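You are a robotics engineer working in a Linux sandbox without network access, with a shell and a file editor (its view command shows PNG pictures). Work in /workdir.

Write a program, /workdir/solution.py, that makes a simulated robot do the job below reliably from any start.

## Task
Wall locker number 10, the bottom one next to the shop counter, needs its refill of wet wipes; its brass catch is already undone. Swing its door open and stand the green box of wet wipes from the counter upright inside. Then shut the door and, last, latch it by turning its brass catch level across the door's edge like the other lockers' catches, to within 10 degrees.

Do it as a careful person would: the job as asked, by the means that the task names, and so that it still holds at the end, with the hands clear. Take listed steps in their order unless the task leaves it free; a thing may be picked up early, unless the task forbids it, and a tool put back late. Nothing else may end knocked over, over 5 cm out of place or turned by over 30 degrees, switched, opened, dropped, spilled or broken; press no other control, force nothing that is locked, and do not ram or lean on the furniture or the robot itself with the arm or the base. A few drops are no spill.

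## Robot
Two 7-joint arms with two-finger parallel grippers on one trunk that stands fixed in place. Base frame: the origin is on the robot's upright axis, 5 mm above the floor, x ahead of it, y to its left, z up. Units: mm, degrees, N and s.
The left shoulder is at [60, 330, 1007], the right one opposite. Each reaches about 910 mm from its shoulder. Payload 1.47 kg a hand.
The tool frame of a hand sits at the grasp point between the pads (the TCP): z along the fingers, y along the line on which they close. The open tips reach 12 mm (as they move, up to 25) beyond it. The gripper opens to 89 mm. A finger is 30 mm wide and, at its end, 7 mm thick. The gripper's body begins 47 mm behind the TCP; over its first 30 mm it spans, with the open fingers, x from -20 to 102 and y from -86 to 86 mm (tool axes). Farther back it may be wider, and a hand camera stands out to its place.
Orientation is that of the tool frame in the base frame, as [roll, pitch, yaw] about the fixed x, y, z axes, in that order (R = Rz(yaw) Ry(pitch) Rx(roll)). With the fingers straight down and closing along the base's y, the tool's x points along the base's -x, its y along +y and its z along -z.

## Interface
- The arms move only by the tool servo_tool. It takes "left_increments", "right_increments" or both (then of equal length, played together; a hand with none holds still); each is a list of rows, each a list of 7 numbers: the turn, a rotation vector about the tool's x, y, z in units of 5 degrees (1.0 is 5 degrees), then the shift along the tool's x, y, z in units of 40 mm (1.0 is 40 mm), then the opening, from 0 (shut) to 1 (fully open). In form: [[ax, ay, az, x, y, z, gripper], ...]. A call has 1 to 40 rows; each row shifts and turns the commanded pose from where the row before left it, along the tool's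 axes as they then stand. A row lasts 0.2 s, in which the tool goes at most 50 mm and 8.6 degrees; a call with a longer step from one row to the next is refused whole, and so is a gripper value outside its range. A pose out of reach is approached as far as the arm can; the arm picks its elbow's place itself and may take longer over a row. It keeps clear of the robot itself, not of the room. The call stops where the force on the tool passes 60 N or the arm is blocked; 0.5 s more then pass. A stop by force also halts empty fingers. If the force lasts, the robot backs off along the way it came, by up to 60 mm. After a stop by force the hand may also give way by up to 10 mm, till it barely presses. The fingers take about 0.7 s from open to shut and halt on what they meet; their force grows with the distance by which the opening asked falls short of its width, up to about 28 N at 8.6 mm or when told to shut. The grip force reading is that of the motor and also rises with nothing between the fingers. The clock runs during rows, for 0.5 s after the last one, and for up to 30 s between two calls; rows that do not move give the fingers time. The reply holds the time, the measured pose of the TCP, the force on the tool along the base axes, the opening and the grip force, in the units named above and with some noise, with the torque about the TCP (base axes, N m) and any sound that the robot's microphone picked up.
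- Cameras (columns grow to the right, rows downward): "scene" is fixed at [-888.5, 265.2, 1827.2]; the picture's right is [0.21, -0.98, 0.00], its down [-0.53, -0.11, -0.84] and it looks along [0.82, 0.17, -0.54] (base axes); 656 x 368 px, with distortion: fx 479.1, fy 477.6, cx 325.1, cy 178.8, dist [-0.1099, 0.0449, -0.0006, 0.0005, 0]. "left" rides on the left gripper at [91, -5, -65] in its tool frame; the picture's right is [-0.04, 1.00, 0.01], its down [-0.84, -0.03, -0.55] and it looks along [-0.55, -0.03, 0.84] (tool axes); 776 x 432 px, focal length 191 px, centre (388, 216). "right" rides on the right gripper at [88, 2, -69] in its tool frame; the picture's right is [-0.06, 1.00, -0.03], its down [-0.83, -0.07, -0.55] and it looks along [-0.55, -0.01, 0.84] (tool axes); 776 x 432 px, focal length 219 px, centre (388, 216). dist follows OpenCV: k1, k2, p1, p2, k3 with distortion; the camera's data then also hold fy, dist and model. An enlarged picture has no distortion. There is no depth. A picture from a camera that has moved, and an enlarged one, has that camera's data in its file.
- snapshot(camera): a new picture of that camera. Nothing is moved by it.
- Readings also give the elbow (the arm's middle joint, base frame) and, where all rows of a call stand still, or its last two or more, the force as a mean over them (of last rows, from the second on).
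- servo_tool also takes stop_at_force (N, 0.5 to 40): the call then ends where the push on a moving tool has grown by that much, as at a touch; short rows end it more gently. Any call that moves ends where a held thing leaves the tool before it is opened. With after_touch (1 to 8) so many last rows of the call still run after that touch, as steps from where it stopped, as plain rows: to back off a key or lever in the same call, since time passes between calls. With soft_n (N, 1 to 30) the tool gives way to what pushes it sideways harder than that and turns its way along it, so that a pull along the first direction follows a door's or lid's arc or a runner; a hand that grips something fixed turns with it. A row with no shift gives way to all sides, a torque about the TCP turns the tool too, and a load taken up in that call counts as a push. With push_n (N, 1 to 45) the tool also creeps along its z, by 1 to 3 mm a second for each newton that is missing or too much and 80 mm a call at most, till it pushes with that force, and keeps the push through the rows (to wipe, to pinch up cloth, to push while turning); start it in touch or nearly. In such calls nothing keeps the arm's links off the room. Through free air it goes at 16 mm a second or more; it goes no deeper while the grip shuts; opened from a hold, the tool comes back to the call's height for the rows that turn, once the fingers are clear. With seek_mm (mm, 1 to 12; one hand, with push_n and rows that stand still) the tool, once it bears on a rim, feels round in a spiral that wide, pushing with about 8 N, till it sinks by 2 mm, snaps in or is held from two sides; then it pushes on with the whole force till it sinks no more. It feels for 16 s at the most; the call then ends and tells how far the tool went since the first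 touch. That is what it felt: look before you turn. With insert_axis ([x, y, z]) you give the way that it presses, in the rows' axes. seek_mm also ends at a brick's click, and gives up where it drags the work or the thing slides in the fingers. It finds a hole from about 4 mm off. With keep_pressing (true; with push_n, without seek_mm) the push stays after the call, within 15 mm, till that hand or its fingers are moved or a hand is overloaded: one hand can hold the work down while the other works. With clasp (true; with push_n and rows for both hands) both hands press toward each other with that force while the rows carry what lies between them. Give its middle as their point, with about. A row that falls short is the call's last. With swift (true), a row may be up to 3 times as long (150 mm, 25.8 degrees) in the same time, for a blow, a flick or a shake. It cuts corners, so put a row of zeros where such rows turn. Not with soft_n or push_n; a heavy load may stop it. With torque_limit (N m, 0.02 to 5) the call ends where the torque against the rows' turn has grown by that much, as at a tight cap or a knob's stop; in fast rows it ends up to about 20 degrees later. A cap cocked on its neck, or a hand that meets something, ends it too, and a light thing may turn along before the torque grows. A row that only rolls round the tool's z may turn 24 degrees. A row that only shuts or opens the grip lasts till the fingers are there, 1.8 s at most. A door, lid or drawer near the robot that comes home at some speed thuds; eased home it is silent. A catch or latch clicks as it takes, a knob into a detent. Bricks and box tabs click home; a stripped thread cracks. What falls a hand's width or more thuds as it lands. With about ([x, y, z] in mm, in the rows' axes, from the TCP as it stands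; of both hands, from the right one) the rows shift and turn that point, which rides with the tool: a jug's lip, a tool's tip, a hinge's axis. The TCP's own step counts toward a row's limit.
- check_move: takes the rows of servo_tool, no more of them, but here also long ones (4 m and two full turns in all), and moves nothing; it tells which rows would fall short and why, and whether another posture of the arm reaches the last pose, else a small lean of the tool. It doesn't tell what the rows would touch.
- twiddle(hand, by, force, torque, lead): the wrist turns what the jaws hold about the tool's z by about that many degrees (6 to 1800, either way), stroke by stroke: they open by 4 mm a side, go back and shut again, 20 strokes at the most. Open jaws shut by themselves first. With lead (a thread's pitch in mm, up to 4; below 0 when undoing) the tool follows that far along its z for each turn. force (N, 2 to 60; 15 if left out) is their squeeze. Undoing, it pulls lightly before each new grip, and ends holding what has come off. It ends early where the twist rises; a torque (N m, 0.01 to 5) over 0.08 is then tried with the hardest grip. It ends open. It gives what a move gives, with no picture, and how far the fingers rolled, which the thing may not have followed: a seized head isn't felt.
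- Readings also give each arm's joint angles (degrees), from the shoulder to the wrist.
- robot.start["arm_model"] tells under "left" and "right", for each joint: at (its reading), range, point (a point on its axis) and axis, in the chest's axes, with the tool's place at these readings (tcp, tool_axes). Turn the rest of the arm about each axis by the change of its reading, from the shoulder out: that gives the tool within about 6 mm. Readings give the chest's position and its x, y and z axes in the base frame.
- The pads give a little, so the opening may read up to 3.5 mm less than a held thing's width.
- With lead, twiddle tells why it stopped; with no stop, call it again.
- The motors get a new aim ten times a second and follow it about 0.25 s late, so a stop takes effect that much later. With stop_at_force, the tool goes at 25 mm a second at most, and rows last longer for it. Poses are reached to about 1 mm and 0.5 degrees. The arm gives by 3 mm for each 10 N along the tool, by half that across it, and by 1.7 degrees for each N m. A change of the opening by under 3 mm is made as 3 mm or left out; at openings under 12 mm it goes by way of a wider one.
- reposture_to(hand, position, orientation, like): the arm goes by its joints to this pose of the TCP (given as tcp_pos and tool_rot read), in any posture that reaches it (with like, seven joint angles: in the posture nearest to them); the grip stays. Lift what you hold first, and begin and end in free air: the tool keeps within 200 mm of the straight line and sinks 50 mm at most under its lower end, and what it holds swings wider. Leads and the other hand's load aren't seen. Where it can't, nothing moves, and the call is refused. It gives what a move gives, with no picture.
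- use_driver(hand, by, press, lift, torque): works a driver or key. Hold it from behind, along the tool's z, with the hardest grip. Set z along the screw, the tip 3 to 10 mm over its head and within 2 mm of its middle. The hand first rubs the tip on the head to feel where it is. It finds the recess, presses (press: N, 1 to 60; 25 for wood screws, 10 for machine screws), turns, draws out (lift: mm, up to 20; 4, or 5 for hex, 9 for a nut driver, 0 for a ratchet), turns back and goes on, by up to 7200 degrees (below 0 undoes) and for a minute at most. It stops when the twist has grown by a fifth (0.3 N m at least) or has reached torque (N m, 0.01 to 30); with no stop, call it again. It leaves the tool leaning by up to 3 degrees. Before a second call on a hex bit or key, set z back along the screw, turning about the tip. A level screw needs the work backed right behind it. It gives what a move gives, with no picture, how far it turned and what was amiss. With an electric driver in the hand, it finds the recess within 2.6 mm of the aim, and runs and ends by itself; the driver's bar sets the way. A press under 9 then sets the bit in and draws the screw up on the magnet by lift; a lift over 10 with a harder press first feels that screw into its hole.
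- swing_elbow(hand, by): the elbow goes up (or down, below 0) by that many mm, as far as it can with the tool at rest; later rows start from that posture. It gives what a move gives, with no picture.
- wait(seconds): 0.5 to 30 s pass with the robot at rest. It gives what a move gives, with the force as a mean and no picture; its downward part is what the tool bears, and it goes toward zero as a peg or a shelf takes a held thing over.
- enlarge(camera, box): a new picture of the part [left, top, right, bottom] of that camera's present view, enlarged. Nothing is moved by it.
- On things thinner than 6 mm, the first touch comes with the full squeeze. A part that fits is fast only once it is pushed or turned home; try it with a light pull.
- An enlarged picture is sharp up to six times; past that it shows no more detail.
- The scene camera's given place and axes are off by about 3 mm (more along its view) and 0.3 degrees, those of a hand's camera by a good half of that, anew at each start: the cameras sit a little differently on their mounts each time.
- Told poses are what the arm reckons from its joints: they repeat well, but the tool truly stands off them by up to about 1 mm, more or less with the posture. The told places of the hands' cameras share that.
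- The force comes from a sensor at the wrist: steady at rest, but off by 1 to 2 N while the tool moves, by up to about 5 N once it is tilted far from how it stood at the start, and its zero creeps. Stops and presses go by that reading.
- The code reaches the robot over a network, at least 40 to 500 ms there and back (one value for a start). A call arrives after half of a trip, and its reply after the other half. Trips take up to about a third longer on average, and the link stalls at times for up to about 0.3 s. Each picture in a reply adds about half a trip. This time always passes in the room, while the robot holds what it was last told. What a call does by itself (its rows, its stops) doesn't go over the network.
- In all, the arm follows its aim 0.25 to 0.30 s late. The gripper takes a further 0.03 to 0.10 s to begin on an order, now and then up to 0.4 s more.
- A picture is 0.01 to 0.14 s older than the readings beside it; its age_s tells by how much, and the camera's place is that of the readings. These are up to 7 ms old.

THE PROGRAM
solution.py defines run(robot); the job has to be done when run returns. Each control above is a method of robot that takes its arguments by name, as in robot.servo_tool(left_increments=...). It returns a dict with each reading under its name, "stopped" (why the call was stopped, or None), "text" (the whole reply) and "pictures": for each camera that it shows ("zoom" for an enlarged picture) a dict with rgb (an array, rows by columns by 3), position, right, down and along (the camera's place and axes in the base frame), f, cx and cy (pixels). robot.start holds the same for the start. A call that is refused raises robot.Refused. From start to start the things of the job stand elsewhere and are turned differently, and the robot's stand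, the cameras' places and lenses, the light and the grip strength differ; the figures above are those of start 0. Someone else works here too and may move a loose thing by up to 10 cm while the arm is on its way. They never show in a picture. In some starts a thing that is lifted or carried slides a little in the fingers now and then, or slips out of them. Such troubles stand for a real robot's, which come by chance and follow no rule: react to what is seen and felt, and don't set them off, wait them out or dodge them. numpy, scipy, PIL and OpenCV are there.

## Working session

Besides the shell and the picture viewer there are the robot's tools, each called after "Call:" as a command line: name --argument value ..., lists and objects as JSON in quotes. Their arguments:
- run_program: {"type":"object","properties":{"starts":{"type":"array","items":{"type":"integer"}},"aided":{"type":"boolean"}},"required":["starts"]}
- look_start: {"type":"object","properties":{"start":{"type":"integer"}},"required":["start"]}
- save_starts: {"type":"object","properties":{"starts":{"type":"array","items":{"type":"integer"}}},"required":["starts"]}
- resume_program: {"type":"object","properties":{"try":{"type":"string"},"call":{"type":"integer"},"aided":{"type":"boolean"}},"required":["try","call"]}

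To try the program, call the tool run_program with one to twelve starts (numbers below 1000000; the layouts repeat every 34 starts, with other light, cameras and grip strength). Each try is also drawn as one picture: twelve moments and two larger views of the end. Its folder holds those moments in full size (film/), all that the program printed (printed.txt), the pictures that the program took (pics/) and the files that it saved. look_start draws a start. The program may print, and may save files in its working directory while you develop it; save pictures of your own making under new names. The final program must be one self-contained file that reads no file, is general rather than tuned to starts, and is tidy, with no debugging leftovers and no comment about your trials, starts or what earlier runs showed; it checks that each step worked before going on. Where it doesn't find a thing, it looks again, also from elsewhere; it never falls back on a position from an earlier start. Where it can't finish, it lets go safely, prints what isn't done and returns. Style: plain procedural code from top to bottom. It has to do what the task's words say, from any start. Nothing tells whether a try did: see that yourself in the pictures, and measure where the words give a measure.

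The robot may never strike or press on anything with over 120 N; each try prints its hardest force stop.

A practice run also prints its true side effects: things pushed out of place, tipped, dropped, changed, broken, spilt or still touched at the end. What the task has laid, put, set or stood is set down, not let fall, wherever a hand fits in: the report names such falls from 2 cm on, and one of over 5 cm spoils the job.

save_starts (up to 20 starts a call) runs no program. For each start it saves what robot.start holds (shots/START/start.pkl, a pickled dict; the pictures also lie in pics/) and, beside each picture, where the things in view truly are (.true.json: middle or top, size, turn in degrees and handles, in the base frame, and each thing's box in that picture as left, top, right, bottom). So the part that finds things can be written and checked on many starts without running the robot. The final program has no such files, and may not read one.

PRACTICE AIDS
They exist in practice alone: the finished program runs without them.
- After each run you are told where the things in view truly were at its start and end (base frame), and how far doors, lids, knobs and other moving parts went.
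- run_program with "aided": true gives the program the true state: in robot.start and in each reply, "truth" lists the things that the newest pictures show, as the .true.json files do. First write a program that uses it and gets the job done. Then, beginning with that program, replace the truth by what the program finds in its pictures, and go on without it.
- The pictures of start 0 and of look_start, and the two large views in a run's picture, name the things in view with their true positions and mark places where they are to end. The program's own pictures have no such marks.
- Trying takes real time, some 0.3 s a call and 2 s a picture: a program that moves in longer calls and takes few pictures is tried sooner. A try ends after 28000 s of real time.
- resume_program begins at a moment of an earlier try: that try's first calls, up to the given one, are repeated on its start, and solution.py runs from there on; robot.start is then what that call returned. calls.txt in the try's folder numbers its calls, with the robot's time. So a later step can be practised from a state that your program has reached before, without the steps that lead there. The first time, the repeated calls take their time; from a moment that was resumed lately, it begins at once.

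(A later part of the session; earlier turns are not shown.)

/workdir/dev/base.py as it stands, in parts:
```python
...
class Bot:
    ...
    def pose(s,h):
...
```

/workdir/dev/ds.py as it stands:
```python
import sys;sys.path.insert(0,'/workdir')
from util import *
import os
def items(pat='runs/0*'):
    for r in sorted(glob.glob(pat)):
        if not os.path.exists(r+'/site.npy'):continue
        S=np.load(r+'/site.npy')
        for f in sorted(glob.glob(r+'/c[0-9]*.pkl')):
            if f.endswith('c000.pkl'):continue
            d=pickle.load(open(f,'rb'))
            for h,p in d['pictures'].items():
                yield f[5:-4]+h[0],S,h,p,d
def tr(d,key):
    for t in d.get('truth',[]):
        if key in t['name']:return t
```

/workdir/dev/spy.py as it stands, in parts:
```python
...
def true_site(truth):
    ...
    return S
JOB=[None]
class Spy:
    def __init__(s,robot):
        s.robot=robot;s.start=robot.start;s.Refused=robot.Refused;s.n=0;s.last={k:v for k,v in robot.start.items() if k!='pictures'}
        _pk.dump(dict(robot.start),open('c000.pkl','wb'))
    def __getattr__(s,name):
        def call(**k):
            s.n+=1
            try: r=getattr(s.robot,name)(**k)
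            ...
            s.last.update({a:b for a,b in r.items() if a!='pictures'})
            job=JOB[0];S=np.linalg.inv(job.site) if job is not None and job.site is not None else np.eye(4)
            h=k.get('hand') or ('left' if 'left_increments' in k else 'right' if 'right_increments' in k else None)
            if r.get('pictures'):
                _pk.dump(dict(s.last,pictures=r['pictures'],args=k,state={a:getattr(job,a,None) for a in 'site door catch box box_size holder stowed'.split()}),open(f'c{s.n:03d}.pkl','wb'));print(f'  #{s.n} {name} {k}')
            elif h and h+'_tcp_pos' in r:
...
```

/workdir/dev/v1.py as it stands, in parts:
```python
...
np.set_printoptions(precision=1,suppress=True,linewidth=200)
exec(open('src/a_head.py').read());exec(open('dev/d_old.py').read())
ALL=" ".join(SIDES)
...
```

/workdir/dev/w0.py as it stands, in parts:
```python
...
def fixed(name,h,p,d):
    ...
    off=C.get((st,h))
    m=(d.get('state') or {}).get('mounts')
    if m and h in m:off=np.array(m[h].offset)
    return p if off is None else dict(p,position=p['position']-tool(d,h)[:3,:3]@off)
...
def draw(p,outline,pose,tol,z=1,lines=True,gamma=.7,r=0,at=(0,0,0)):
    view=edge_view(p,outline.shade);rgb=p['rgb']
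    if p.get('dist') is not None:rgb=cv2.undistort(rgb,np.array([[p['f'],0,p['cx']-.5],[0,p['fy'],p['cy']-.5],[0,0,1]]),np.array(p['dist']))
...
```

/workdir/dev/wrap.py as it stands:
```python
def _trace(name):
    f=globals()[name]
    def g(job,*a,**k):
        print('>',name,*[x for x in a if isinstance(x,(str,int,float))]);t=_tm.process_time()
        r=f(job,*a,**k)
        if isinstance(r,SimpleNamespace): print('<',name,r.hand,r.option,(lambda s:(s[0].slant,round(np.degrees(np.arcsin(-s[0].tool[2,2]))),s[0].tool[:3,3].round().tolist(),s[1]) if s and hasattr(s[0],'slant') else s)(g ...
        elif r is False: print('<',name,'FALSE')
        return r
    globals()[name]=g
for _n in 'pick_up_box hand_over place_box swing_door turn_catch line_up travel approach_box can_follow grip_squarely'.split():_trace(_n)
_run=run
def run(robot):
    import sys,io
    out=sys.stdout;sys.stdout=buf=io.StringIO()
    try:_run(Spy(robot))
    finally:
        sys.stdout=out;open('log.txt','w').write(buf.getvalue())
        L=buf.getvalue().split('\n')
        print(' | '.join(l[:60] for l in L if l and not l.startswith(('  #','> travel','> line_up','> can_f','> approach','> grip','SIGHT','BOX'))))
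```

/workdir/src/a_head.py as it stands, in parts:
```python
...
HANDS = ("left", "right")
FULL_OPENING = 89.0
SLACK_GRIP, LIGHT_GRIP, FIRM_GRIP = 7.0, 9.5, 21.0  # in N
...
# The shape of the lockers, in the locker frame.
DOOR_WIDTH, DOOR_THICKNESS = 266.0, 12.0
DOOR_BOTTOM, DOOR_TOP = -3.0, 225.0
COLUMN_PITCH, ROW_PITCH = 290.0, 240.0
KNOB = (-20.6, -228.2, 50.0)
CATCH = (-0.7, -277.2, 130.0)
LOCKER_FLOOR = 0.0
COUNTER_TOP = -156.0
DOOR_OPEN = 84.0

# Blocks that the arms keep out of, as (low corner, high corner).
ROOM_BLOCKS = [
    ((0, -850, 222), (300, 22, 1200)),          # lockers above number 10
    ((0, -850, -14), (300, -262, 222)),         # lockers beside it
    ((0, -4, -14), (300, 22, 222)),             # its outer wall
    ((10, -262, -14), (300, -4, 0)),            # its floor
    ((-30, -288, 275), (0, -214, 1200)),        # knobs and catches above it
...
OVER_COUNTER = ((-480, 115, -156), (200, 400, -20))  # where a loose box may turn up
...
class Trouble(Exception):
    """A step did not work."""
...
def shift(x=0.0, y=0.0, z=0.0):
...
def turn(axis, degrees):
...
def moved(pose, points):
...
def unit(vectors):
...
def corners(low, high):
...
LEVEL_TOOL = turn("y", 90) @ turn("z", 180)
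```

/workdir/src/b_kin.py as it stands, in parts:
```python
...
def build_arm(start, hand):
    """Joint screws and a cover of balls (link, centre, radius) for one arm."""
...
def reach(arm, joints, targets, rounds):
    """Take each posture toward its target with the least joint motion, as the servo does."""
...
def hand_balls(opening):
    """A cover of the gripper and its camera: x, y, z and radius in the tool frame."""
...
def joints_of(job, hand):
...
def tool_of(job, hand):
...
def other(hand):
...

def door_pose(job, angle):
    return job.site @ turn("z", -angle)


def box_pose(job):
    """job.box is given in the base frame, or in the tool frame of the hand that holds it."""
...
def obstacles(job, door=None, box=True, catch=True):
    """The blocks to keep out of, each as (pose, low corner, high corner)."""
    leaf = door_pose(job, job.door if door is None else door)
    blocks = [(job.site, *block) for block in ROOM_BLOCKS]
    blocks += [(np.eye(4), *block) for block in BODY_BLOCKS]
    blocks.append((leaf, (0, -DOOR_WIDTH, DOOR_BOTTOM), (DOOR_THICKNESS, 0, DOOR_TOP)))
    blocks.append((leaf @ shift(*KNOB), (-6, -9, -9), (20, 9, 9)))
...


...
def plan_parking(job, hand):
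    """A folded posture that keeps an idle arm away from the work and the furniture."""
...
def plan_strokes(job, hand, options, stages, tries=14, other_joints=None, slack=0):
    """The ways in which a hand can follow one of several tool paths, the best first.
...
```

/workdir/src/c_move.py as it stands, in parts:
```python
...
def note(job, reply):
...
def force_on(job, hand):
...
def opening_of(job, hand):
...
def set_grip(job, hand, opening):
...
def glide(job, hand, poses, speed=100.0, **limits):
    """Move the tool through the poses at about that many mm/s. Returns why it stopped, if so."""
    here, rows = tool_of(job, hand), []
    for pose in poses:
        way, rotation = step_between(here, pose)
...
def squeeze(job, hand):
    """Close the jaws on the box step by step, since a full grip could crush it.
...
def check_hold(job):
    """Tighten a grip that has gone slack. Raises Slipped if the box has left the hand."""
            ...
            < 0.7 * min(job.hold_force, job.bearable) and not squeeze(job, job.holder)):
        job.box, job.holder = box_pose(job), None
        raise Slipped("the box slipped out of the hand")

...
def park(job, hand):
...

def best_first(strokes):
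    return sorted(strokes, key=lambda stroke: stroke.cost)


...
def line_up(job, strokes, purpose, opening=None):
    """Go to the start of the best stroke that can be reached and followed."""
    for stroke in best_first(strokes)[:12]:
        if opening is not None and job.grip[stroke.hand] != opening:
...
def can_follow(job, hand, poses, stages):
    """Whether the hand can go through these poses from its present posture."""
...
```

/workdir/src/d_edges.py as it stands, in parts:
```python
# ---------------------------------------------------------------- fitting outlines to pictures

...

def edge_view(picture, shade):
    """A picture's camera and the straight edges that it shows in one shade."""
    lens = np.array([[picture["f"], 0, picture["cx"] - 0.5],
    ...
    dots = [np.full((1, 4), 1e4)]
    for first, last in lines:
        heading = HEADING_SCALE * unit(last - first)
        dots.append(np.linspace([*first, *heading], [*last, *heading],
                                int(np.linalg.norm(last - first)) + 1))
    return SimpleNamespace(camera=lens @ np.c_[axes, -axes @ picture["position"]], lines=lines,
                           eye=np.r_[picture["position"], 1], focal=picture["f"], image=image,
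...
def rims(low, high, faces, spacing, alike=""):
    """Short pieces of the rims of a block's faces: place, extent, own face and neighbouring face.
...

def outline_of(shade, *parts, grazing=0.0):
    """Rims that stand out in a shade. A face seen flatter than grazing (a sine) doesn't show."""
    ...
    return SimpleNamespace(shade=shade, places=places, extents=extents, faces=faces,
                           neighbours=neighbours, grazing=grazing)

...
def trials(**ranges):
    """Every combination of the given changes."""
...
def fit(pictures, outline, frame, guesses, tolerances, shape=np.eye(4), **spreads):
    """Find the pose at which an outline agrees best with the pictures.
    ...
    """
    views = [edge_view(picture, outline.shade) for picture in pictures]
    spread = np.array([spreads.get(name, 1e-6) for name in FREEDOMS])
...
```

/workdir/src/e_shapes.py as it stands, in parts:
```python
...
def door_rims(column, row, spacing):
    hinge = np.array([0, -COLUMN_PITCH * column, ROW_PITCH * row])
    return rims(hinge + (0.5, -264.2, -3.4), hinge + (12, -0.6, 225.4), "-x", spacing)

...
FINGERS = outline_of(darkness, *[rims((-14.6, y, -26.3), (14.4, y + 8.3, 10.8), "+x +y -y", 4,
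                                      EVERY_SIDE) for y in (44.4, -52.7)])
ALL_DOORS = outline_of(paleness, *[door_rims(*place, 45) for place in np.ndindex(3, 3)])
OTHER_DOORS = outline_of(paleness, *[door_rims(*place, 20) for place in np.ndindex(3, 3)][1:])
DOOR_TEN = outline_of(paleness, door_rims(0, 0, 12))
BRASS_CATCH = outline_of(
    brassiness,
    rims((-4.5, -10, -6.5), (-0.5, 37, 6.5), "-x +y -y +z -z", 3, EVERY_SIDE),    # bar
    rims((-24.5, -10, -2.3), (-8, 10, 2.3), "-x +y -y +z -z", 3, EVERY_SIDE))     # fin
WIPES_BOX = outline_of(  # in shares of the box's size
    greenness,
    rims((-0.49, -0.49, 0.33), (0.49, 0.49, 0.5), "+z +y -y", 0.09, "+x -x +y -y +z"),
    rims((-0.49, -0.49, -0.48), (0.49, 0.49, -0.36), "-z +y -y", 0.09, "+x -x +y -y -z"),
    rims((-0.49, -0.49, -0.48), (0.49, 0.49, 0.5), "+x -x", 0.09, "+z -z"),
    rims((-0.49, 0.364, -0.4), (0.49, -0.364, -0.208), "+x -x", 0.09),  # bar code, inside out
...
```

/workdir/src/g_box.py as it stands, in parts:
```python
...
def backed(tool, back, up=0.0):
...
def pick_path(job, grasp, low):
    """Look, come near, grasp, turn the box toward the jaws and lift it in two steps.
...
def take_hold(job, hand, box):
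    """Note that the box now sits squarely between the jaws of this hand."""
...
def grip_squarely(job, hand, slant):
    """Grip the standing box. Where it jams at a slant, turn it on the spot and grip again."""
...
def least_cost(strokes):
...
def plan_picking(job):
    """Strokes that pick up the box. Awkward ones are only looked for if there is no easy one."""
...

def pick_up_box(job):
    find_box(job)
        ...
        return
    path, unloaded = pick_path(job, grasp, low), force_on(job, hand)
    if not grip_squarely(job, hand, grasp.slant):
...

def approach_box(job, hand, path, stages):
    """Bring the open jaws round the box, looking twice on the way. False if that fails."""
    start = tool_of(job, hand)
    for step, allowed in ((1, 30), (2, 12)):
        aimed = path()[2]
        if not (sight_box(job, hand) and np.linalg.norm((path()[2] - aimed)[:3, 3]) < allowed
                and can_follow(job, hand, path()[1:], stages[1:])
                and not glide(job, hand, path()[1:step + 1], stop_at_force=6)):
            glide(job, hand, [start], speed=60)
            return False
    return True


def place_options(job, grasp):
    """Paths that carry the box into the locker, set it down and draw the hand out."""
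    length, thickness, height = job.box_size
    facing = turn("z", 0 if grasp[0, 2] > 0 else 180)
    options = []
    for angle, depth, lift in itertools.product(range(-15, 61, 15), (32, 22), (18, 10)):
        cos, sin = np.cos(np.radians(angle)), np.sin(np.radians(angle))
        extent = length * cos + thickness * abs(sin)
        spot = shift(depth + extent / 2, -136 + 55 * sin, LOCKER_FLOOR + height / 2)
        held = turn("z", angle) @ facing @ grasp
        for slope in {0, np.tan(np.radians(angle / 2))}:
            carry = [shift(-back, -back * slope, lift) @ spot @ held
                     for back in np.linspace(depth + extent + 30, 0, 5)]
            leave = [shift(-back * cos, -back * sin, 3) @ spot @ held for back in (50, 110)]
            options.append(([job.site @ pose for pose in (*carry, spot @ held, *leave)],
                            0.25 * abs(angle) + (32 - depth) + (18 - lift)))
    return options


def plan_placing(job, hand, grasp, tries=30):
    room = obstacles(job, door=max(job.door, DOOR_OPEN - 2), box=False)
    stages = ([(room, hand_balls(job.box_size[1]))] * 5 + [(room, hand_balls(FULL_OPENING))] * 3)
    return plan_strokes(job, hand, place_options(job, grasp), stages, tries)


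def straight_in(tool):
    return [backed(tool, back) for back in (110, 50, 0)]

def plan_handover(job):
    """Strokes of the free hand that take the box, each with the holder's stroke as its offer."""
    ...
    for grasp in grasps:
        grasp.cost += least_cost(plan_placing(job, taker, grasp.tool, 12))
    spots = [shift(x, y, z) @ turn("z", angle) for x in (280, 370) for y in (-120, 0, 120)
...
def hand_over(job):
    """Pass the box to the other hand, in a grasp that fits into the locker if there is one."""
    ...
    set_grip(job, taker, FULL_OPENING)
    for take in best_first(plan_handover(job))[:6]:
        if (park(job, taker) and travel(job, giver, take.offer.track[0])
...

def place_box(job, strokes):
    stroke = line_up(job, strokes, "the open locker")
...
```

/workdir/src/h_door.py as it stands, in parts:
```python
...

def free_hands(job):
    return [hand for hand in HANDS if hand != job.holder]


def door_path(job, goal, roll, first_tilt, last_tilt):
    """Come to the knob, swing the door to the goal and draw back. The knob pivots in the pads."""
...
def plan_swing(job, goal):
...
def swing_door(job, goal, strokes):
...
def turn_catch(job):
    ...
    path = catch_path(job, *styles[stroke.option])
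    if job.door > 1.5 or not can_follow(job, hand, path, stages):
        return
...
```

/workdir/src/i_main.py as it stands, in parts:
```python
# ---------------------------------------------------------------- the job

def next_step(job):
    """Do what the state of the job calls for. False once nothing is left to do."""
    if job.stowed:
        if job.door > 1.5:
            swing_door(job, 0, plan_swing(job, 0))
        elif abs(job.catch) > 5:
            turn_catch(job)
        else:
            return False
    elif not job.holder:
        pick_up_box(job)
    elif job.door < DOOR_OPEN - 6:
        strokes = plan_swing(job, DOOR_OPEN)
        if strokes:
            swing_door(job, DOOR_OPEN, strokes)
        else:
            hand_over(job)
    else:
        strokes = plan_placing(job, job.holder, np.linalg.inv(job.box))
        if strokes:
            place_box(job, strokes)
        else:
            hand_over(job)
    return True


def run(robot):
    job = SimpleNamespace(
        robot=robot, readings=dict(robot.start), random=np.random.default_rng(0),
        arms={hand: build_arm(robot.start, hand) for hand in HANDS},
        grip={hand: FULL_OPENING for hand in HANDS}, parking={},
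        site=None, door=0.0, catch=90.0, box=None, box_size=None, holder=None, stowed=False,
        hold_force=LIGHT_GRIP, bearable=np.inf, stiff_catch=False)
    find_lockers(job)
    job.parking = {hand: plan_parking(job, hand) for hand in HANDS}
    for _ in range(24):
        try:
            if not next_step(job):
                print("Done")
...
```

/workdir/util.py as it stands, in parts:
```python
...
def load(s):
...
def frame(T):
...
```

View /workdir/pics/r.png

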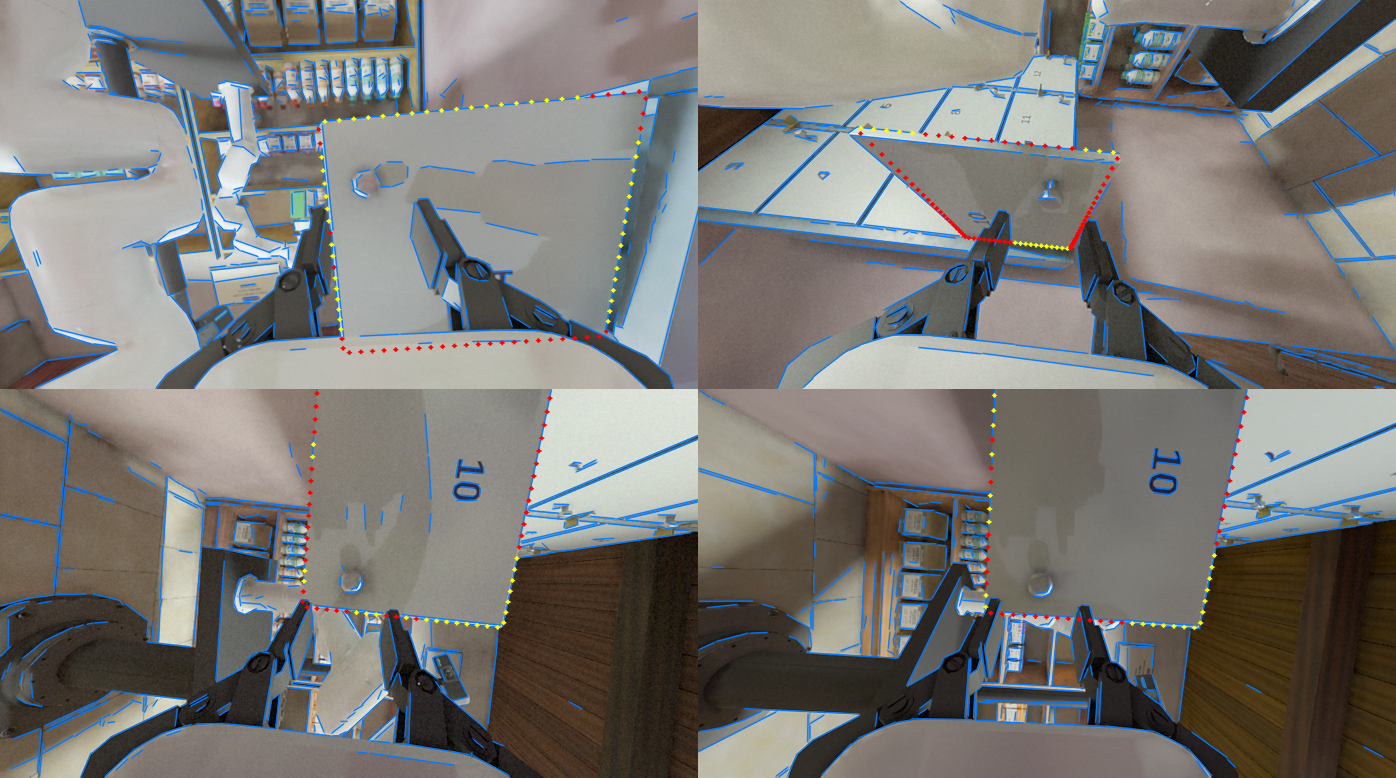

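```bash
cd /workdir && export OMP_NUM_THREADS=1 OPENBLAS_NUM_THREADS=1 && python - <<'E'
s=open('src/d_edges.py').read()
s=s.replace('''def edge_view(picture, shade):
    """A picture's camera and the straight edges that it shows in one shade."""''','''def edge_view(picture, shade, either_way=False):
    """A picture's camera and the straight edges that it shows in one shade.

    An edge's heading tells which of its sides is the brighter one, unless it counts either way.
    """''')
s=s.replace('''    for first, last in lines:
''','''    for first, last in np.r_[lines, lines[:, ::-1]] if either_way else lines:
''')
s=s.replace('''def outline_of(shade, *parts, grazing=0.0):''','''def outline_of(shade, *parts, grazing=0.0, either_way=False):''')
s=s.replace('''neighbours=neighbours, grazing=grazing)''','''neighbours=neighbours, grazing=grazing, either_way=either_way)''')
s=s.replace('''edge_view(picture, outline.shade) for''','''edge_view(picture, outline.shade, outline.either_way) for''')
open('src/d_edges.py','w').write(s)
s=open('src/e_shapes.py').read()
s=s.replace('''DOOR_TEN = outline_of(paleness, door_rims(0, 0, 12))
''','''SHUT_DOOR = outline_of(paleness, door_rims(0, 0, 12))
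SWUNG_DOOR = outline_of(paleness, rims(*DOOR_LEAF, "-x +x", 12), either_way=True)
''')
s=s.replace('''    hinge = np.array([0, -COLUMN_PITCH * column, ROW_PITCH * row])
    return rims(hinge + (0.5, -264.2, -3.4), hinge + (12, -0.6, 225.4), "-x", spacing)''','''    return rims(*np.add(DOOR_LEAF, (0, -COLUMN_PITCH * column, ROW_PITCH * row)), "-x", spacing)''')
open('src/e_shapes.py','w').write(s)
s=open('src/a_head.py').read()
s=s.replace('''DOOR_WIDTH, DOOR_THICKNESS = 266.0, 12.0
DOOR_BOTTOM, DOOR_TOP = -3.0, 225.0
''','''DOOR_LEAF = ((0.5, -264.2, -3.4), (12.0, -0.6, 225.4))
''')
open('src/a_head.py','w').write(s)
s=open('src/b_kin.py').read()
s=s.replace('''(leaf, (0, -DOOR_WIDTH, DOOR_BOTTOM), (DOOR_THICKNESS, 0, DOOR_TOP))''','''(leaf, *DOOR_LEAF)''')
open('src/b_kin.py','w').write(s)
s=open('dev/w0.py').read()
s=s.replace("edge_view(p,outline.shade)","edge_view(p,outline.shade,outline.either_way)").replace("np.array(m[h].offset)","np.array([m[h].x,m[h].y,m[h].z])")
open('dev/w0.py','w').write(s)
E
cat > src/f_look.py <<'E'
# ---------------------------------------------------------------- looking

def check_mount(job, hand, picture):
    """Learn from the open fingers how far a hand's camera sits from its told place."""
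    if opening_of(job, hand) > FULL_OPENING - 1:
        steps = (-3, 0, 3)
        fingers = fit([picture], FINGERS, tool_of(job, hand), trials(x=steps, y=steps, z=steps),
                      (3, 2.5), x=1.5, y=1.5, z=1.5)
        if fingers.share > 0.62:
            job.mount_errors[hand].append((fingers.x, fingers.y, fingers.z))


def corrected(job, camera, picture):
    """The picture with its camera's true place, and without the hand's palm."""
    if camera not in HANDS:
        return picture
    tool, errors = tool_of(job, camera), job.mount_errors[camera]
    position = picture["position"] - tool[:3, :3] @ np.median(errors or [(0, 0, 0)], axis=0)
    palm = moved(tool, (30, 0, -47)) - position
    rows = picture["cy"] + picture["f"] * (palm @ picture["down"]) / max(palm @ picture["along"], 1)
    return dict(picture, position=position, rgb=picture["rgb"][:max(int(rows), 100)])


def look(job, camera):
    picture = note(job, job.robot.snapshot(camera=camera))["pictures"][camera]
    if camera in HANDS:
        check_mount(job, camera, picture)
    return corrected(job, camera, picture)


def look_closely(job, camera, picture, point, radius):
    """Enlarge the part of a camera's picture that lies round a point, if that is in view."""
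    right, down, along = (picture[axis] @ (point - picture["position"])
                          for axis in ("right", "down", "along"))
    scale, size = picture["f"] / max(along, 1), picture["rgb"].shape[1::-1]
    spot = np.array([picture["cx"] + scale * right, picture["cy"] + scale * down])
    box = np.clip([spot - scale * radius, spot + scale * radius], 0, size).astype(int)
    if along < 30 or (box[1] - box[0]).min() < scale * radius:
        return picture
    reply = note(job, job.robot.enlarge(camera=camera, box=box.ravel().tolist()))
    return corrected(job, camera, reply["pictures"]["zoom"])


def room_heading(pictures):
    """The heading, between 0 and 90 degrees, along or across which most level edges run."""
    headings, votes = np.arange(0, 180, 0.25), 0
    ways = np.array([np.cos(np.radians(headings)), np.sin(np.radians(headings))])
    for view in (edge_view(picture, paleness) for picture in pictures):
        first, last = np.insert(view.lines, 2, 1, axis=2).transpose(1, 0, 2)
        planes = unit(np.cross(first, last) @ view.camera[:, :3])
        votes += (np.maximum(np.linalg.norm(last - first, axis=1) - 15, 0)
                  @ np.exp(-(planes[:, :2] @ ways / 0.01) ** 2))
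    return headings[np.argmax(votes.reshape(2, -1).sum(0))]


def fit_lockers(pictures):
    """Search the four walls for the bank of doors, within the arms' reach."""
    heading, span, steps = room_heading(pictures), range(-294, 295, 21), range(-18, 19, 6)
    rough = max((fit(pictures, ALL_DOORS, turn("z", heading + wall) @ shift(620, 420, 1040),
                     trials(x=span, y=span, z=(-10, 10)), (25, 5), x=300, y=300, z=15, yaw=0.3)
                 for wall in (0, 90, 180, 270)), key=lambda bank: bank.score)
    return fit(pictures, ALL_DOORS, rough.pose, trials(x=steps, y=steps, z=steps), (8, 3),
               x=20, y=20, z=20, yaw=0.2)


def find_lockers(job):
    pictures = []
    for camera, picture in job.robot.start["pictures"].items():
        if camera in HANDS:
            check_mount(job, camera, picture)
        pictures.append(corrected(job, camera, picture))
    for _ in range(4):
        bank = fit_lockers(pictures)
        if bank.score > 50:
            job.site = bank.pose
            return
        for hand in HANDS:
            roll = -np.sign(joints_of(job, hand)[6]) * 45
            glide(job, hand, [tool_of(job, hand) @ turn("z", roll)], stop_at_force=4)
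        pictures += [look(job, camera) for camera in ("scene", *HANDS)]
    raise Trouble("could not find the lockers")


E
cat > dev/x6.py <<'E'
from w0 import *
ss=sorted(int(s) for s in os.listdir('shots'))
for s in ss[int(sys.argv[1])::2]:
    d,T=load(s);o,R,yaw=frame(T);t0=time.time()
    job=SimpleNamespace(readings=d,mount_errors={h:[] for h in HANDS});P=[]
    for c,p in d['pictures'].items():
        if c in HANDS:check_mount(job,c,p)
        P.append(corrected(job,c,p))
    f=fit_lockers(P)
    print(s,(moved(f.pose,(0,-230,100))-o)@R-(0,-230,100),'%.2f'%((np.degrees(np.arctan2(f.pose[1,0],f.pose[0,0]))-yaw+180)%360-180),'sh %.2f sc %.0f'%(f.share,f.score),*[len(v) for v in job.mount_errors.values()],flush=True)
E
(python dev/x6.py 0 > /tmp/a.txt & python dev/x6.py 1 > /tmp/b.txt; wait); paste /tmp/a.txt /tmp/b.txt | sed -E 's/ +/ /g'
```

```text
0 [ 1.1 -0.9 0.4] 0.31 sh 0.50 sc 208 1 0	1 [-3.3 1.3 0.1] -0.05 sh 0.50 sc 178 1 1
2 [ 0.3 0.5 -7.8] -0.33 sh 0.56 sc 235 1 1	3 [-11.3 13.3 6.9] -0.04 sh 0.51 sc 174 1 1
4 [-1. 0.5 1. ] 0.26 sh 0.75 sc 303 1 1	5 [-1.5 0.6 0.3] 0.16 sh 0.78 sc 309 1 1
6 [ 2.5 6.3 -0.5] 0.14 sh 0.68 sc 180 1 1	7 [-11. 2.9 5.6] 0.09 sh 0.53 sc 200 1 1
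8 [-0.1 0.9 -1.1] 0.02 sh 0.50 sc 146 1 1	9 [-0.1 1.1 -3.1] 0.14 sh 0.60 sc 239 1 0
10 [2.7 2.8 4.5] 0.28 sh 0.61 sc 166 1 0	11 [ 4.3 1.3 -1.9] -0.42 sh 0.52 sc 197 1 1
12 [-12.1 3. 8.9] 0.12 sh 0.63 sc 243 1 1	13 [-3.1 0.6 -0.5] 0.34 sh 0.55 sc 204 1 1
14 [ 0.5 0.9 -0.4] 0.02 sh 0.69 sc 301 1 0	15 [-3.5 2.2 3.5] 0.16 sh 0.55 sc 206 0 1
16 [3.7 0.8 1.1] -0.00 sh 0.58 sc 216 1 0	17 [-0.6 -0.5 -1.1] -0.07 sh 0.55 sc 198 0 1
18 [-6.4 6.3 8.6] 0.09 sh 0.55 sc 205 0 1	19 [ 0.4 -1.1 -0.2] -0.08 sh 0.62 sc 242 1 1
20 [ 6.9 1.6 -3.6] 0.28 sh 0.54 sc 149 0 1	21 [ 1.3 0.9 -0.3] -0.06 sh 0.51 sc 227 1 1
22 [ 3. 0.3 -2.8] -0.07 sh 0.61 sc 243 1 1	23 [ 2.9 0.9 -0.7] -0.00 sh 0.58 sc 217 1 1
24 [2.4 0.4 3.5] -0.09 sh 0.65 sc 196 1 1	25 [ -0.2 -15.1 0.4] 0.15 sh 0.28 sc 38 0 0
26 [ 8. 4.8 -6.3] -0.07 sh 0.58 sc 254 1 1	27 [-2.5 0.7 1.5] 0.41 sh 0.40 sc 119 1 1
28 [-2.2 0.1 4. ] 0.01 sh 0.55 sc 217 1 1	29 [-5. -1.7 -6.9] -0.38 sh 0.47 sc 166 1 1
30 [-0.8 0.5 -0.8] 0.16 sh 0.51 sc 179 1 1	31 [2.7 0.6 0.3] -0.22 sh 0.47 sc 189 1 0
32 [8. 0. 0.6] -0.98 sh 0.34 sc 91 0 0	33 [2.2 2.2 7. ] -0.00 sh 0.61 sc 244 1 1
34 [ 1.8 -1.1 2.1] -0.29 sh 0.59 sc 256 0 0	35 [-7.5 9.9 3.7] -0.07 sh 0.46 sc 159 1 1
39 [ 1.7 -2.7 1.2] -0.01 sh 0.56 sc 223 1 0	40 [ 2.8 5.3 -3.2] -0.08 sh 0.44 sc 95 1 1
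43 [-1.4 1.2 -1.5] 0.22 sh 0.60 sc 248 1 1	49 [-1.1 0.8 -0.3] 0.07 sh 0.69 sc 287 1 1
50 [ 4.2 0.9 -1.4] -0.22 sh 0.68 sc 278 1 1	68 [-1.1 -0.5 -1.9] 0.04 sh 0.51 sc 189 0 0
77 [-1.4 1.1 -9.1] 0.12 sh 0.57 sc 216 1 1	83 [-3.9 0.9 0.9] 0.06 sh 0.69 sc 281 1 1
111 [-2.8 1.2 1.1] 0.19 sh 0.50 sc 196 1 1	117 [-1.6 0.9 1.3] 0.19 sh 0.56 sc 212 1 1
145 [-0.5 1.7 -0.6] 0.37 sh 0.59 sc 217 1 1	151 [ 2.9 1.2 -0.8] -0.18 sh 0.61 sc 258 1 1
3409 [ 2. 1. -2.2] -0.12 sh 0.59 sc 258 0 1	3415 [ 3.1 -0.5 -2. ] -0.22 sh 0.67 sc 239 1 1
34009 [-1.7 -0.5 2.2] 0.13 sh 0.53 sc 218 1 1	340015 [ 0.2 1. -1.8] -0.14 sh 0.75 sc 329 1 1
```

```bash
cd /workdir && export OMP_NUM_THREADS=1 OPENBLAS_NUM_THREADS=1 && python - <<'E'
s=open('src/f_look.py').read()
a=s.index('def fit_lockers');
s=s[:a]+'''def find_lockers(job):
    """Search the four walls for the bank of doors, anywhere within the arms' reach."""
    pictures, span = [], range(-294, 295, 21)
    for camera, picture in job.robot.start["pictures"].items():
        check_mount(job, camera, picture)
        pictures.append(corrected(job, camera, picture))
    for _ in range(4):
        walls = room_heading(pictures) + np.arange(0, 360, 90)
        bank = max((fit(pictures, ALL_DOORS, turn("z", wall) @ shift(620, 420, 1040),
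                        trials(x=span, y=span, z=(-10, 10)), (25, 5), x=300, y=300, z=15, yaw=0.3)
                    for wall in walls), key=lambda found: found.score)
        if bank.score > 55:
            job.site = bank.pose
            return
        for hand in HANDS:
            roll = -45 * np.sign(joints_of(job, hand)[6])
            glide(job, hand, [tool_of(job, hand) @ turn("z", roll)], stop_at_force=4)
        pictures += [look(job, camera) for camera in ("scene", *HANDS)]
    raise Trouble("could not find the lockers")


def sight_locker(job, hand):
    """Measure where the lockers are and how door 10 and its catch stand. Returns what showed."""
    picture, seen = look(job, hand), set()
    steps, spread = np.arange(-1, 1.1, 0.5) * (job.doubt + 7), job.doubt + 3
    bank = fit([picture], OTHER_DOORS if job.door > DOOR_SHUT else ALL_DOORS,
               job.site @ shift(*CATCH), trials(x=steps, y=steps, z=steps), (6, 2),
               np.linalg.inv(shift(*CATCH)), x=spread, y=spread, z=spread, yaw=spread / 25)
    if bank.score > 120:
        job.site, job.doubt = bank.pose, 0
        seen.add("lockers")
    door = max((fit([picture], outline, job.site, trials(yaw=-angles), (6, 3), yaw=90, x=1, y=1, z=1)
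                for outline, angles in ((SHUT_DOOR, np.arange(-1, 9)),
                                        (SWUNG_DOOR, np.arange(12, 92, 1.5)))),
               key=lambda found: found.share)
    if door.share > 0.4:
        job.door = max(-door.yaw, 0)
        seen.add("door")
    if job.door < 20:
        pivot = job.site @ shift(*CATCH)
        catch = fit([look_closely(job, hand, picture, pivot[:3, 3], 75)], BRASS_CATCH, pivot,
                    trials(roll=range(-10, 101, 5)), (3, 1.5), roll=90, x=1, y=1, z=1)
        if catch.share > 0.2:
            job.catch = catch.roll
            seen.add("catch")
    return seen


def viewpoint(job, target, pitches):
    """Bring a free hand to where it looks at a point of the locker frame, each time anew."""
    options = [([job.site @ shift(*target) @ turn("z", heading) @ turn("y", pitch) @ LEVEL_TOOL
                 @ turn("z", roll) @ shift(z=-distance)],
                0.2 * abs(heading) + job.random.uniform(0, 10))
               for heading, pitch, roll, distance in itertools.product(
                   (-20, 0, 20, 40), pitches, range(0, 360, 60), (190, 250))]
    stages = [(obstacles(job) + [(job.site, *OVER_COUNTER)], hand_balls(FULL_OPENING))]
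    strokes = [s for hand in free_hands(job) for s in plan_strokes(job, hand, options, stages)]
    return line_up(job, strokes, "a place to look from", FULL_OPENING).hand


def survey_locker(job):
    """Look at locker 10 from a little way off, and from elsewhere till all of it has shown."""
    missing = {"lockers", "door", "catch"}
    for _ in range(4):
        hand = viewpoint(job, (0, -230, 130), (-10, 10, 30))
        missing -= sight_locker(job, hand)
        if not missing:
            return
        park(job, other(hand))
    if job.doubt:
        raise Trouble("could not see the lockers from nearby")


def sight_standing_box(job, picture, near, way, swivel, stretch):
    """Find the box upright on the counter or in the locker. False if it doesn't show.

    It may differ from the pose near by that way (mm), swivel (degrees) and stretch (percent).
    """
    local = np.linalg.inv(job.site) @ near
    foot = (job.site @ shift(*local[:2, 3], COUNTER_TOP if local[1, 3] > 0 else LOCKER_FLOOR)
            @ turn("z", np.degrees(np.arctan2(-local[0, 1], local[1, 1]))))
    steps = range(-way, way + 1, 14)
    box = fit([picture], WIPES_BOX, foot, trials(x=steps, y=steps, yaw=range(-swivel, swivel + 1, 8)),
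              (12, 2), np.diag([*job.box_size, 1]) @ shift(z=0.5),
              x=way, y=way, z=2, yaw=2 * swivel, length=stretch, thickness=stretch)
    if box.share > 0.4:
        job.box_size = np.linalg.norm(box.pose[:3, :3], axis=0)
        job.box = box.pose / (*job.box_size, 1)
    return box.share > 0.4


def sight_box(job, hand):
    """Look with a hand's camera where the box stands or how it sits in the fingers."""
    if not job.holder:
        return sight_standing_box(job, look(job, hand), job.box, 105, 12, 1)
    pictures = [look(job, camera) for camera in HANDS if camera in (hand, job.holder)]
    tool, steps = tool_of(job, job.holder), range(-20, 21, 10)
    box = fit(pictures, WIPES_BOX, tool, trials(x=steps, z=steps, pitch=range(-72, 73, 6)), (10, 2),
              job.box @ np.diag([*job.box_size, 1]), x=6, z=6, pitch=15, y=1, roll=1, yaw=1)
    if box.share > 0.35:
        job.box = np.linalg.inv(tool) @ box.pose / (*job.box_size, 1)
    return box.share > 0.35


def spot_box(job, camera):
    """Look closely at the largest green patch on the counter. False if it isn't the box."""
    picture = look(job, camera)
    view = edge_view(picture, greenness)
    _, _, stats, middles = cv2.connectedComponentsWithStats((view.image > 50).astype(np.uint8))
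    level = job.site @ shift(z=COUNTER_TOP + 0.7 * job.box_size[2])
    patches = []
    for middle, pixels in zip(middles[1:], stats[1:, cv2.CC_STAT_AREA]):
        *place, nearness = np.linalg.solve((view.camera @ level)[:, [0, 1, 3]], (*middle, 1))
        x, y = place / nearness
        if nearness > 0 and -800 < x < 300 and 100 < y < 700:
            patches.append((pixels / (nearness * view.focal) ** 2, x, y))
    if not patches:
        return False
    near = level @ shift(*max(patches)[1:])
    return sight_standing_box(job, look_closely(job, camera, picture, near[:3, 3], 190),
                              near, 56, 88, 4)


def find_box(job):
    if spot_box(job, "scene"):
        return
    for hand in HANDS:
        park(job, hand)
    for x in (-150, -300, -50):
        if (spot_box(job, "scene")
                or spot_box(job, viewpoint(job, (x, 200, COUNTER_TOP + 120), (20, 40, 60)))):
            return
    raise Trouble("could not find the box standing on the counter")


'''
s=s.replace('''def check_mount(job, hand, picture):
    """Learn from the open fingers how far a hand's camera sits from its told place."""
    if opening_of(job, hand) > FULL_OPENING - 1:
        steps = (-3, 0, 3)
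        fingers = fit([picture], FINGERS, tool_of(job, hand), trials(x=steps, y=steps, z=steps),
                      (3, 2.5), x=1.5, y=1.5, z=1.5)
        if fingers.share > 0.62:
            job.mount_errors[hand].append''','''def check_mount(job, camera, picture):
    """Learn from the open fingers how far a hand's camera sits from its told place."""
    if camera in HANDS and opening_of(job, camera) > FULL_OPENING - 1:
        steps = (-3, 0, 3)
        fingers = fit([picture], FINGERS, tool_of(job, camera), trials(x=steps, y=steps, z=steps),
                      (3, 2.5), x=1.5, y=1.5, z=1.5)
        if fingers.share > 0.62:
            job.mount_errors[camera].append''')
s=s.replace('''    if camera in HANDS:
        check_mount(job, camera, picture)
    return corrected''','''    check_mount(job, camera, picture)
    return corrected''')
s=s.replace("fit(pictures, ALL_DOORS, turn","fit(pictures, DOORS_FROM_AFAR, turn")
open('src/f_look.py','w').write(s)

s=open('src/e_shapes.py').read()
s=s.replace('''ALL_DOORS = outline_of(paleness, *[door_rims(*place, 45) for place in np.ndindex(3, 3)])
''','''DOORS_FROM_AFAR = outline_of(paleness, *[door_rims(*place, 45) for place in np.ndindex(3, 3)])
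ALL_DOORS = outline_of(paleness, *[door_rims(*place, 20) for place in np.ndindex(3, 3)])
''')
open('src/e_shapes.py','w').write(s)

s=open('src/a_head.py').read()
s=s.replace('''DOOR_OPEN = 84.0
''','''DOOR_SHUT, DOOR_OPEN, CATCH_LEVEL = 1.2, 84.0, 6.0
USUAL_BOX = (120.0, 70.0, 120.0)
''')
open('src/a_head.py','w').write(s)

s=open('src/b_kin.py').read()
s=s.replace('''    blocks = [(job.site, *block) for block in ROOM_BLOCKS]
''','''    blocks = [(job.site, np.subtract(low, job.doubt), np.add(high, job.doubt))
              for low, high in ROOM_BLOCKS]
''')
s=s.replace('''def door_pose(job, angle):''','''def free_hands(job):
    return [hand for hand in HANDS if hand != job.holder]


def door_pose(job, angle):''')
open('src/b_kin.py','w').write(s)

s=open('src/h_door.py').read()
s=s.replace('''def free_hands(job):
    return [hand for hand in HANDS if hand != job.holder]


''','')
s=s.replace("job.door > 1.5","job.door > DOOR_SHUT")
open('src/h_door.py','w').write(s)

s=open('src/c_move.py').read()
s=s.replace('''def best_first(strokes):
    return sorted(strokes, key=lambda stroke: stroke.cost)
''','''def best_first(job, strokes):
    """The strokes by their cost. A step that has to be repeated gives others a chance."""
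    return sorted(strokes, key=lambda stroke: stroke.cost + job.random.normal(0, 3 * job.repeats))
''')
s=s.replace("best_first(strokes)[:12]","best_first(job, strokes)[:12]")
s=s.replace('''        job.box, job.holder = box_pose(job), None
        raise Slipped''','''        job.box = job.holder = None
        raise Slipped''')
open('src/c_move.py','w').write(s)

s=open('src/g_box.py').read()
a=s.index('def pick_up_box');b=s.index('def place_options')
s=s[:a]+'''def approach_box(job, hand, path, stages):
    """Bring the open jaws round the box, looking twice on the way. False if that fails."""
    start = tool_of(job, hand)
    for step, allowed in ((1, 30), (2, 12)):
        aimed = path()[2]
        if not (sight_box(job, hand) and np.linalg.norm((path()[2] - aimed)[:3, 3]) < allowed
                and can_follow(job, hand, path()[1:], stages[1:])
                and not glide(job, hand, path()[1:step + 1], stop_at_force=6)):
            glide(job, hand, [start], speed=60)
            return False
    return True


def let_go(job, hand, way_out):
    set_grip(job, hand, FULL_OPENING)
    glide(job, hand, way_out, speed=60)


def lift_box(job, hand, poses):
    """Lift the box in steps, and grip it harder if it proves heavy."""
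    unloaded = force_on(job, hand)
    for pose in poses:
        glide(job, hand, [pose], speed=50)
        weight = job.unloaded[2] - force_on(job, hand)[2]
        if job.hold_force < min(3.5 * weight, FIRM_GRIP):
            job.hold_force = min(4 * weight, FIRM_GRIP)
            squeeze(job, hand)
        check_hold(job)


def pick_up_box(job):
    if job.box is None:
        find_box(job)
    stroke = line_up(job, plan_picking(job), "the box", FULL_OPENING)
    hand, (grasp, low) = stroke.hand, stroke.style
    if approach_box(job, hand, lambda: pick_path(job, grasp, low), stroke.stages):
        path, unloaded = pick_path(job, grasp, low), force_on(job, hand)
        if grip_squarely(job, hand, grasp.slant):
            take_hold(job, hand, job.box)
            with contextlib.suppress(Slipped):
                lift_box(job, hand, [shift(z=6) @ path[2], *path[4:]], unloaded)
        if not job.holder:
            let_go(job, hand, [backed(tool_of(job, hand), 50, 8), path[0]])
    if not job.holder:
        job.box = None


'''.replace('''def lift_box(job, hand, poses):''','''def lift_box(job, hand, poses, unloaded):''').replace('''    unloaded = force_on(job, hand)
    for pose''','''    for pose''').replace("job.unloaded","unloaded")+s[b:]
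a=s.index('def plan_placing');b=s.index('def straight_in')
s=s[:a]+'''def counter_options(job, grasp):
    """Paths that lower the box onto a free part of the counter and draw the hand back."""
    tools = [job.site @ shift(x, 210, COUNTER_TOP + job.box_size[2] / 2) @ turn("z", angle) @ grasp
             for x in (-140, -70, 0) for angle in range(0, 360, 20)]
    return [([*(backed(tool, 0, up) for up in np.linspace(50, 0, 6)),
              backed(tool, 50, 8), backed(tool, 100, 8)], 0) for tool in tools]


def plan_placing(job, hand, options, tries=30):
    room = obstacles(job, door=job.door if job.giving_up else max(job.door, DOOR_OPEN - 2), box=False)
    stages = ([(room, hand_balls(job.box_size[1]))] * 5 + [(room, hand_balls(FULL_OPENING))] * 3)
    return plan_strokes(job, hand, options, stages, tries)


'''.replace('''def plan_placing(job, hand, options, tries=30):
    room = obstacles(job, door=job.door if job.giving_up else max(job.door, DOOR_OPEN - 2), box=False)''','''def plan_placing(job, hand, options, door=None, tries=30):
    room = obstacles(job, door=door, box=False)''')+s[b:]
s=s.replace('''        grasp.cost += least_cost(plan_placing(job, taker, grasp.tool, 12))''','''        grasp.cost += least_cost(plan_placing(job, taker, locker_options(job, grasp.tool),
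                                              max(job.door, DOOR_OPEN - 2), 12))''')
s=s.replace("def place_options","def locker_options")
s=s.replace("best_first(plan_handover(job))","best_first(job, plan_handover(job))")
a=s.index('def place_box')
s=s[:a]+'''def lower_box(job, hand, course, stages):
    """Carry the box along its course and lower it till it stands. False if that fails.

    It looks twice how the box sits in the fingers, and makes up for any sliding.
    """
    for first, allowed in ((0, 30), (4, 15)):
        sight_box(job, hand)
        poses = course[first:] @ np.linalg.inv(job.box)
        if (np.linalg.norm((poses[0] - tool_of(job, hand))[:3, 3]) > allowed
                or not can_follow(job, hand, poses, stages[first:])
                or glide(job, hand, poses[:-3], stop_at_force=6)):
            return False
        check_hold(job)
    return bool(glide(job, hand, [shift(z=-12) @ poses[-3]], speed=10, stop_at_force=3))


def set_box_down(job, strokes):
    """Stand the box at the end of a stroke and look where it stands. A failure leaves it held."""
    stroke = line_up(job, strokes, "a place for the box")
    hand, course = stroke.hand, stroke.poses @ job.box
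    with contextlib.suppress(Slipped):
        if not lower_box(job, hand, course, stroke.stages):
            check_hold(job)
            here = tool_of(job, hand)
            way_out = (stroke.poses[0] - here)[:3, 3]
            glide(job, hand, [shift(z=way_out[2]) @ here, shift(*way_out) @ here], speed=60)
            return
    job.box, job.holder = course[5], None
    let_go(job, hand, course[6:] @ np.linalg.inv(course[5]) @ tool_of(job, hand))
    if not sight_box(job, hand):
        job.box = None


def stow_box(job):
    """Stand the box in the locker, and see that it stands upright and clear of the door."""
    sight_box(job, job.holder)
    strokes = plan_placing(job, job.holder, locker_options(job, np.linalg.inv(job.box)))
    if not strokes:
        hand_over(job)
        return
    set_box_down(job, strokes)
    for _ in range(3):
        if job.box is None:
            picture = look(job, viewpoint(job, (90, -130, 80), (-10, 10)))
            sight_standing_box(job, picture, job.site @ shift(90, -130), 70, 88, 1)
    if job.box is not None and not job.holder:
        edges = moved(np.linalg.inv(job.site) @ job.box, corners(-job.box_size, job.box_size) / 2)
        job.stowed = edges[:, 0].min() > DOOR_LEAF[1][0] + 2


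'''
open('src/g_box.py','w').write(s)

open('src/i_main.py','w').write('''# ---------------------------------------------------------------- the job

def open_door(job):
    strokes = plan_swing(job, DOOR_OPEN)
    if strokes:
        swing_door(job, DOOR_OPEN, strokes)
    else:
        hand_over(job)


def shut_door(job):
    swing_door(job, 0, plan_swing(job, 0))


def next_step(job):
    """The step that the state of the job calls for, or None.

    The box is picked up first, as the open door would hang in the way to the counter.
    """
    if not job.stowed:
        if not job.holder:
            return pick_up_box
        return open_door if job.door < DOOR_OPEN - 6 else stow_box
    if job.door > DOOR_SHUT:
        return shut_door
    return turn_catch if abs(job.catch) > CATCH_LEVEL else None


def do_job(job):
    find_lockers(job)
    job.parking = {hand: plan_parking(job, hand) for hand in HANDS}
    survey_locker(job)
    taken = []
    while step := next_step(job):
        job.repeats = taken.count(step)
        if job.repeats == MOST_ATTEMPTS:
            raise Trouble(f"gave up on the step {step.__name__}")
        taken.append(step)
        try:
            step(job)
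            if not next_step(job):
                survey_locker(job)
        except Trouble as trouble:
            print(f"Trying again: {trouble}")


def put_box_back(job):
    """Stand a box that could not be stowed on the counter again."""
    for _ in range(4):
        with contextlib.suppress(Trouble):
            if job.holder:
                strokes = plan_placing(job, job.holder, counter_options(job, np.linalg.inv(job.box)))
                if strokes:
                    set_box_down(job, strokes)
                else:
                    hand_over(job)


def run(robot):
    job = SimpleNamespace(
        robot=robot, readings=dict(robot.start), random=np.random.default_rng(0), repeats=0,
        arms={hand: build_arm(robot.start, hand) for hand in HANDS}, parking={},
        grip={hand: FULL_OPENING for hand in HANDS}, mount_errors={hand: [] for hand in HANDS},
        site=None, doubt=15, door=0.0, catch=90.0, stiff_catch=False,
        box=None, box_size=np.array(USUAL_BOX), holder=None, stowed=False,
        hold_force=LIGHT_GRIP, bearable=np.inf)
    try:
        do_job(job)
    except (Trouble, robot.Refused) as trouble:
        print(f"Stopping: {trouble}")
        put_box_back(job)
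    undone = [text for text, is_so in (
        ("the wipes are not in the locker", not job.stowed),
        ("the wipes are still in the hand", job.holder),
        ("the door is not shut", job.door > DOOR_SHUT),
        ("the catch is not latched", abs(job.catch) > CATCH_LEVEL)) if is_so]
    print("Not done: " + ", ".join(undone) if undone else "Done: locker 10 is filled and latched")
''')

s=open('dev/spy.py').read()
s=s.replace("job=JOB[0];S=np.linalg.inv(job.site) if job is not None and job.site is not None else np.eye(4)","job=JOB[0];S=np.linalg.inv(TS[0]) if TS[0] is not None else np.linalg.inv(job.site) if job is not None and job.site is not None else np.eye(4)")
s=s.replace("JOB=[None]","JOB=[None];TS=[None]")
s=s.replace("        _pk.dump(dict(robot.start)","        if 'truth' in robot.start:TS[0]=true_site(robot.start['truth']);np.save('site.npy',TS[0])\n        _pk.dump(dict(robot.start)")
s=s.replace("holder stowed'","holder stowed mount_errors'")
open('dev/spy.py','w').write(s)
open('dev/wrap.py','w').write('''def _trace(name):
    f=globals()[name]
    def g(job,*a,**k):
        JOB[0]=job
        print('>',name,*[x for x in a if isinstance(x,(str,int,float))]);t=_tm.process_time()
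        r=f(job,*a,**k)
        if isinstance(r,SimpleNamespace): print('<',name,r.hand,r.option,(lambda s:(s[0].slant,round(np.degrees(np.arcsin(-s[0].tool[2,2]))),s[0].tool[:3,3].round().tolist(),s[1]) if s and hasattr(s[0],'slant') else s)(getattr(r,'style','')),round(r.cost))
        elif r is not None and not r: print('<',name,'FALSE')
        return r
    g.__name__=name
    globals()[name]=g
for _n in 'find_lockers survey_locker pick_up_box hand_over stow_box set_box_down lower_box swing_door turn_catch line_up travel approach_box can_follow grip_squarely sight_box spot_box put_box_back'.split():_trace(_n)
_fit=fit
def _tr(key):
    for t in JOB[0].readings.get('truth',[]):
        if key in t['name']:return t
def fit(pictures,outline,*a,**k):
    f=_fit(pictures,outline,*a,**k);n=[n for n,v in globals().items() if v is outline][0];e=''
    if TS[0] is not None:
        Si=np.linalg.inv(TS[0])
        if 'DOORS' in n:P=Si@f.pose;e=f"{moved(P,(0,-250,100))-(0,-250,100)} {np.degrees(P[1,0]):.2f}"
        elif 'DOOR' in n and _tr('ten door'):e=f"{-f.yaw-_tr('ten door')['now']:.1f}"
        elif 'CATCH' in n and _tr('ten catch'):e=f"{f.roll-_tr('ten catch')['now']:.1f}"
        elif 'BOX' in n and _tr('wipes'):
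            B=_tr('wipes');sz=np.linalg.norm(f.pose[:3,:3],axis=0);R=f.pose[:3,:3]/sz
            e=f"{Si[:3,:3]@(f.pose[:3,3]-B['centre'])} yaw {(np.degrees(np.arctan2(R[1,0],R[0,0]))-B['yaw']+90)%180-90:.1f} size {(sz-B['size'])[:2]} tilt {np.degrees(np.arccos(min(1,R[2,2]))):.0f}/{B['tilt']}"
    print(f"  = {n} sh {f.share:.2f} sc {f.score:.0f}",np.array([getattr(f,q) for q in FREEDOMS if q in k]),'ERR '+e if e else '')
    return f
_run=run
def run(robot):
    import sys,io
    out=sys.stdout;sys.stdout=buf=io.StringIO()
    try:_run(Spy(robot))
    finally:
        sys.stdout=out;open('log.txt','w').write(buf.getvalue())
        L=buf.getvalue().split('\\n')
        print(' | '.join(l[:70] for l in L if l and not l.startswith(('  ','> travel','> line_up','< line_up','> can_f','> approach','> grip','> s','> find','> lower'))))
''')
s=open('dev/w0.py').read()
s=s.replace(".get('mounts')",".get('mount_errors')").replace("if m and h in m:off=np.array([m[h].x,m[h].y,m[h].z])","if m and m.get(h):off=np.median(m[h],axis=0)")
open('dev/w0.py','w').write(s)
E
echo 'cat src/*.py dev/spy.py dev/wrap.py > solution.py; python -m pyflakes solution.py 2>/dev/null | head; python -c "import solution"' > dev/b.sh; sh dev/b.sh
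```

```text
(no output)
```

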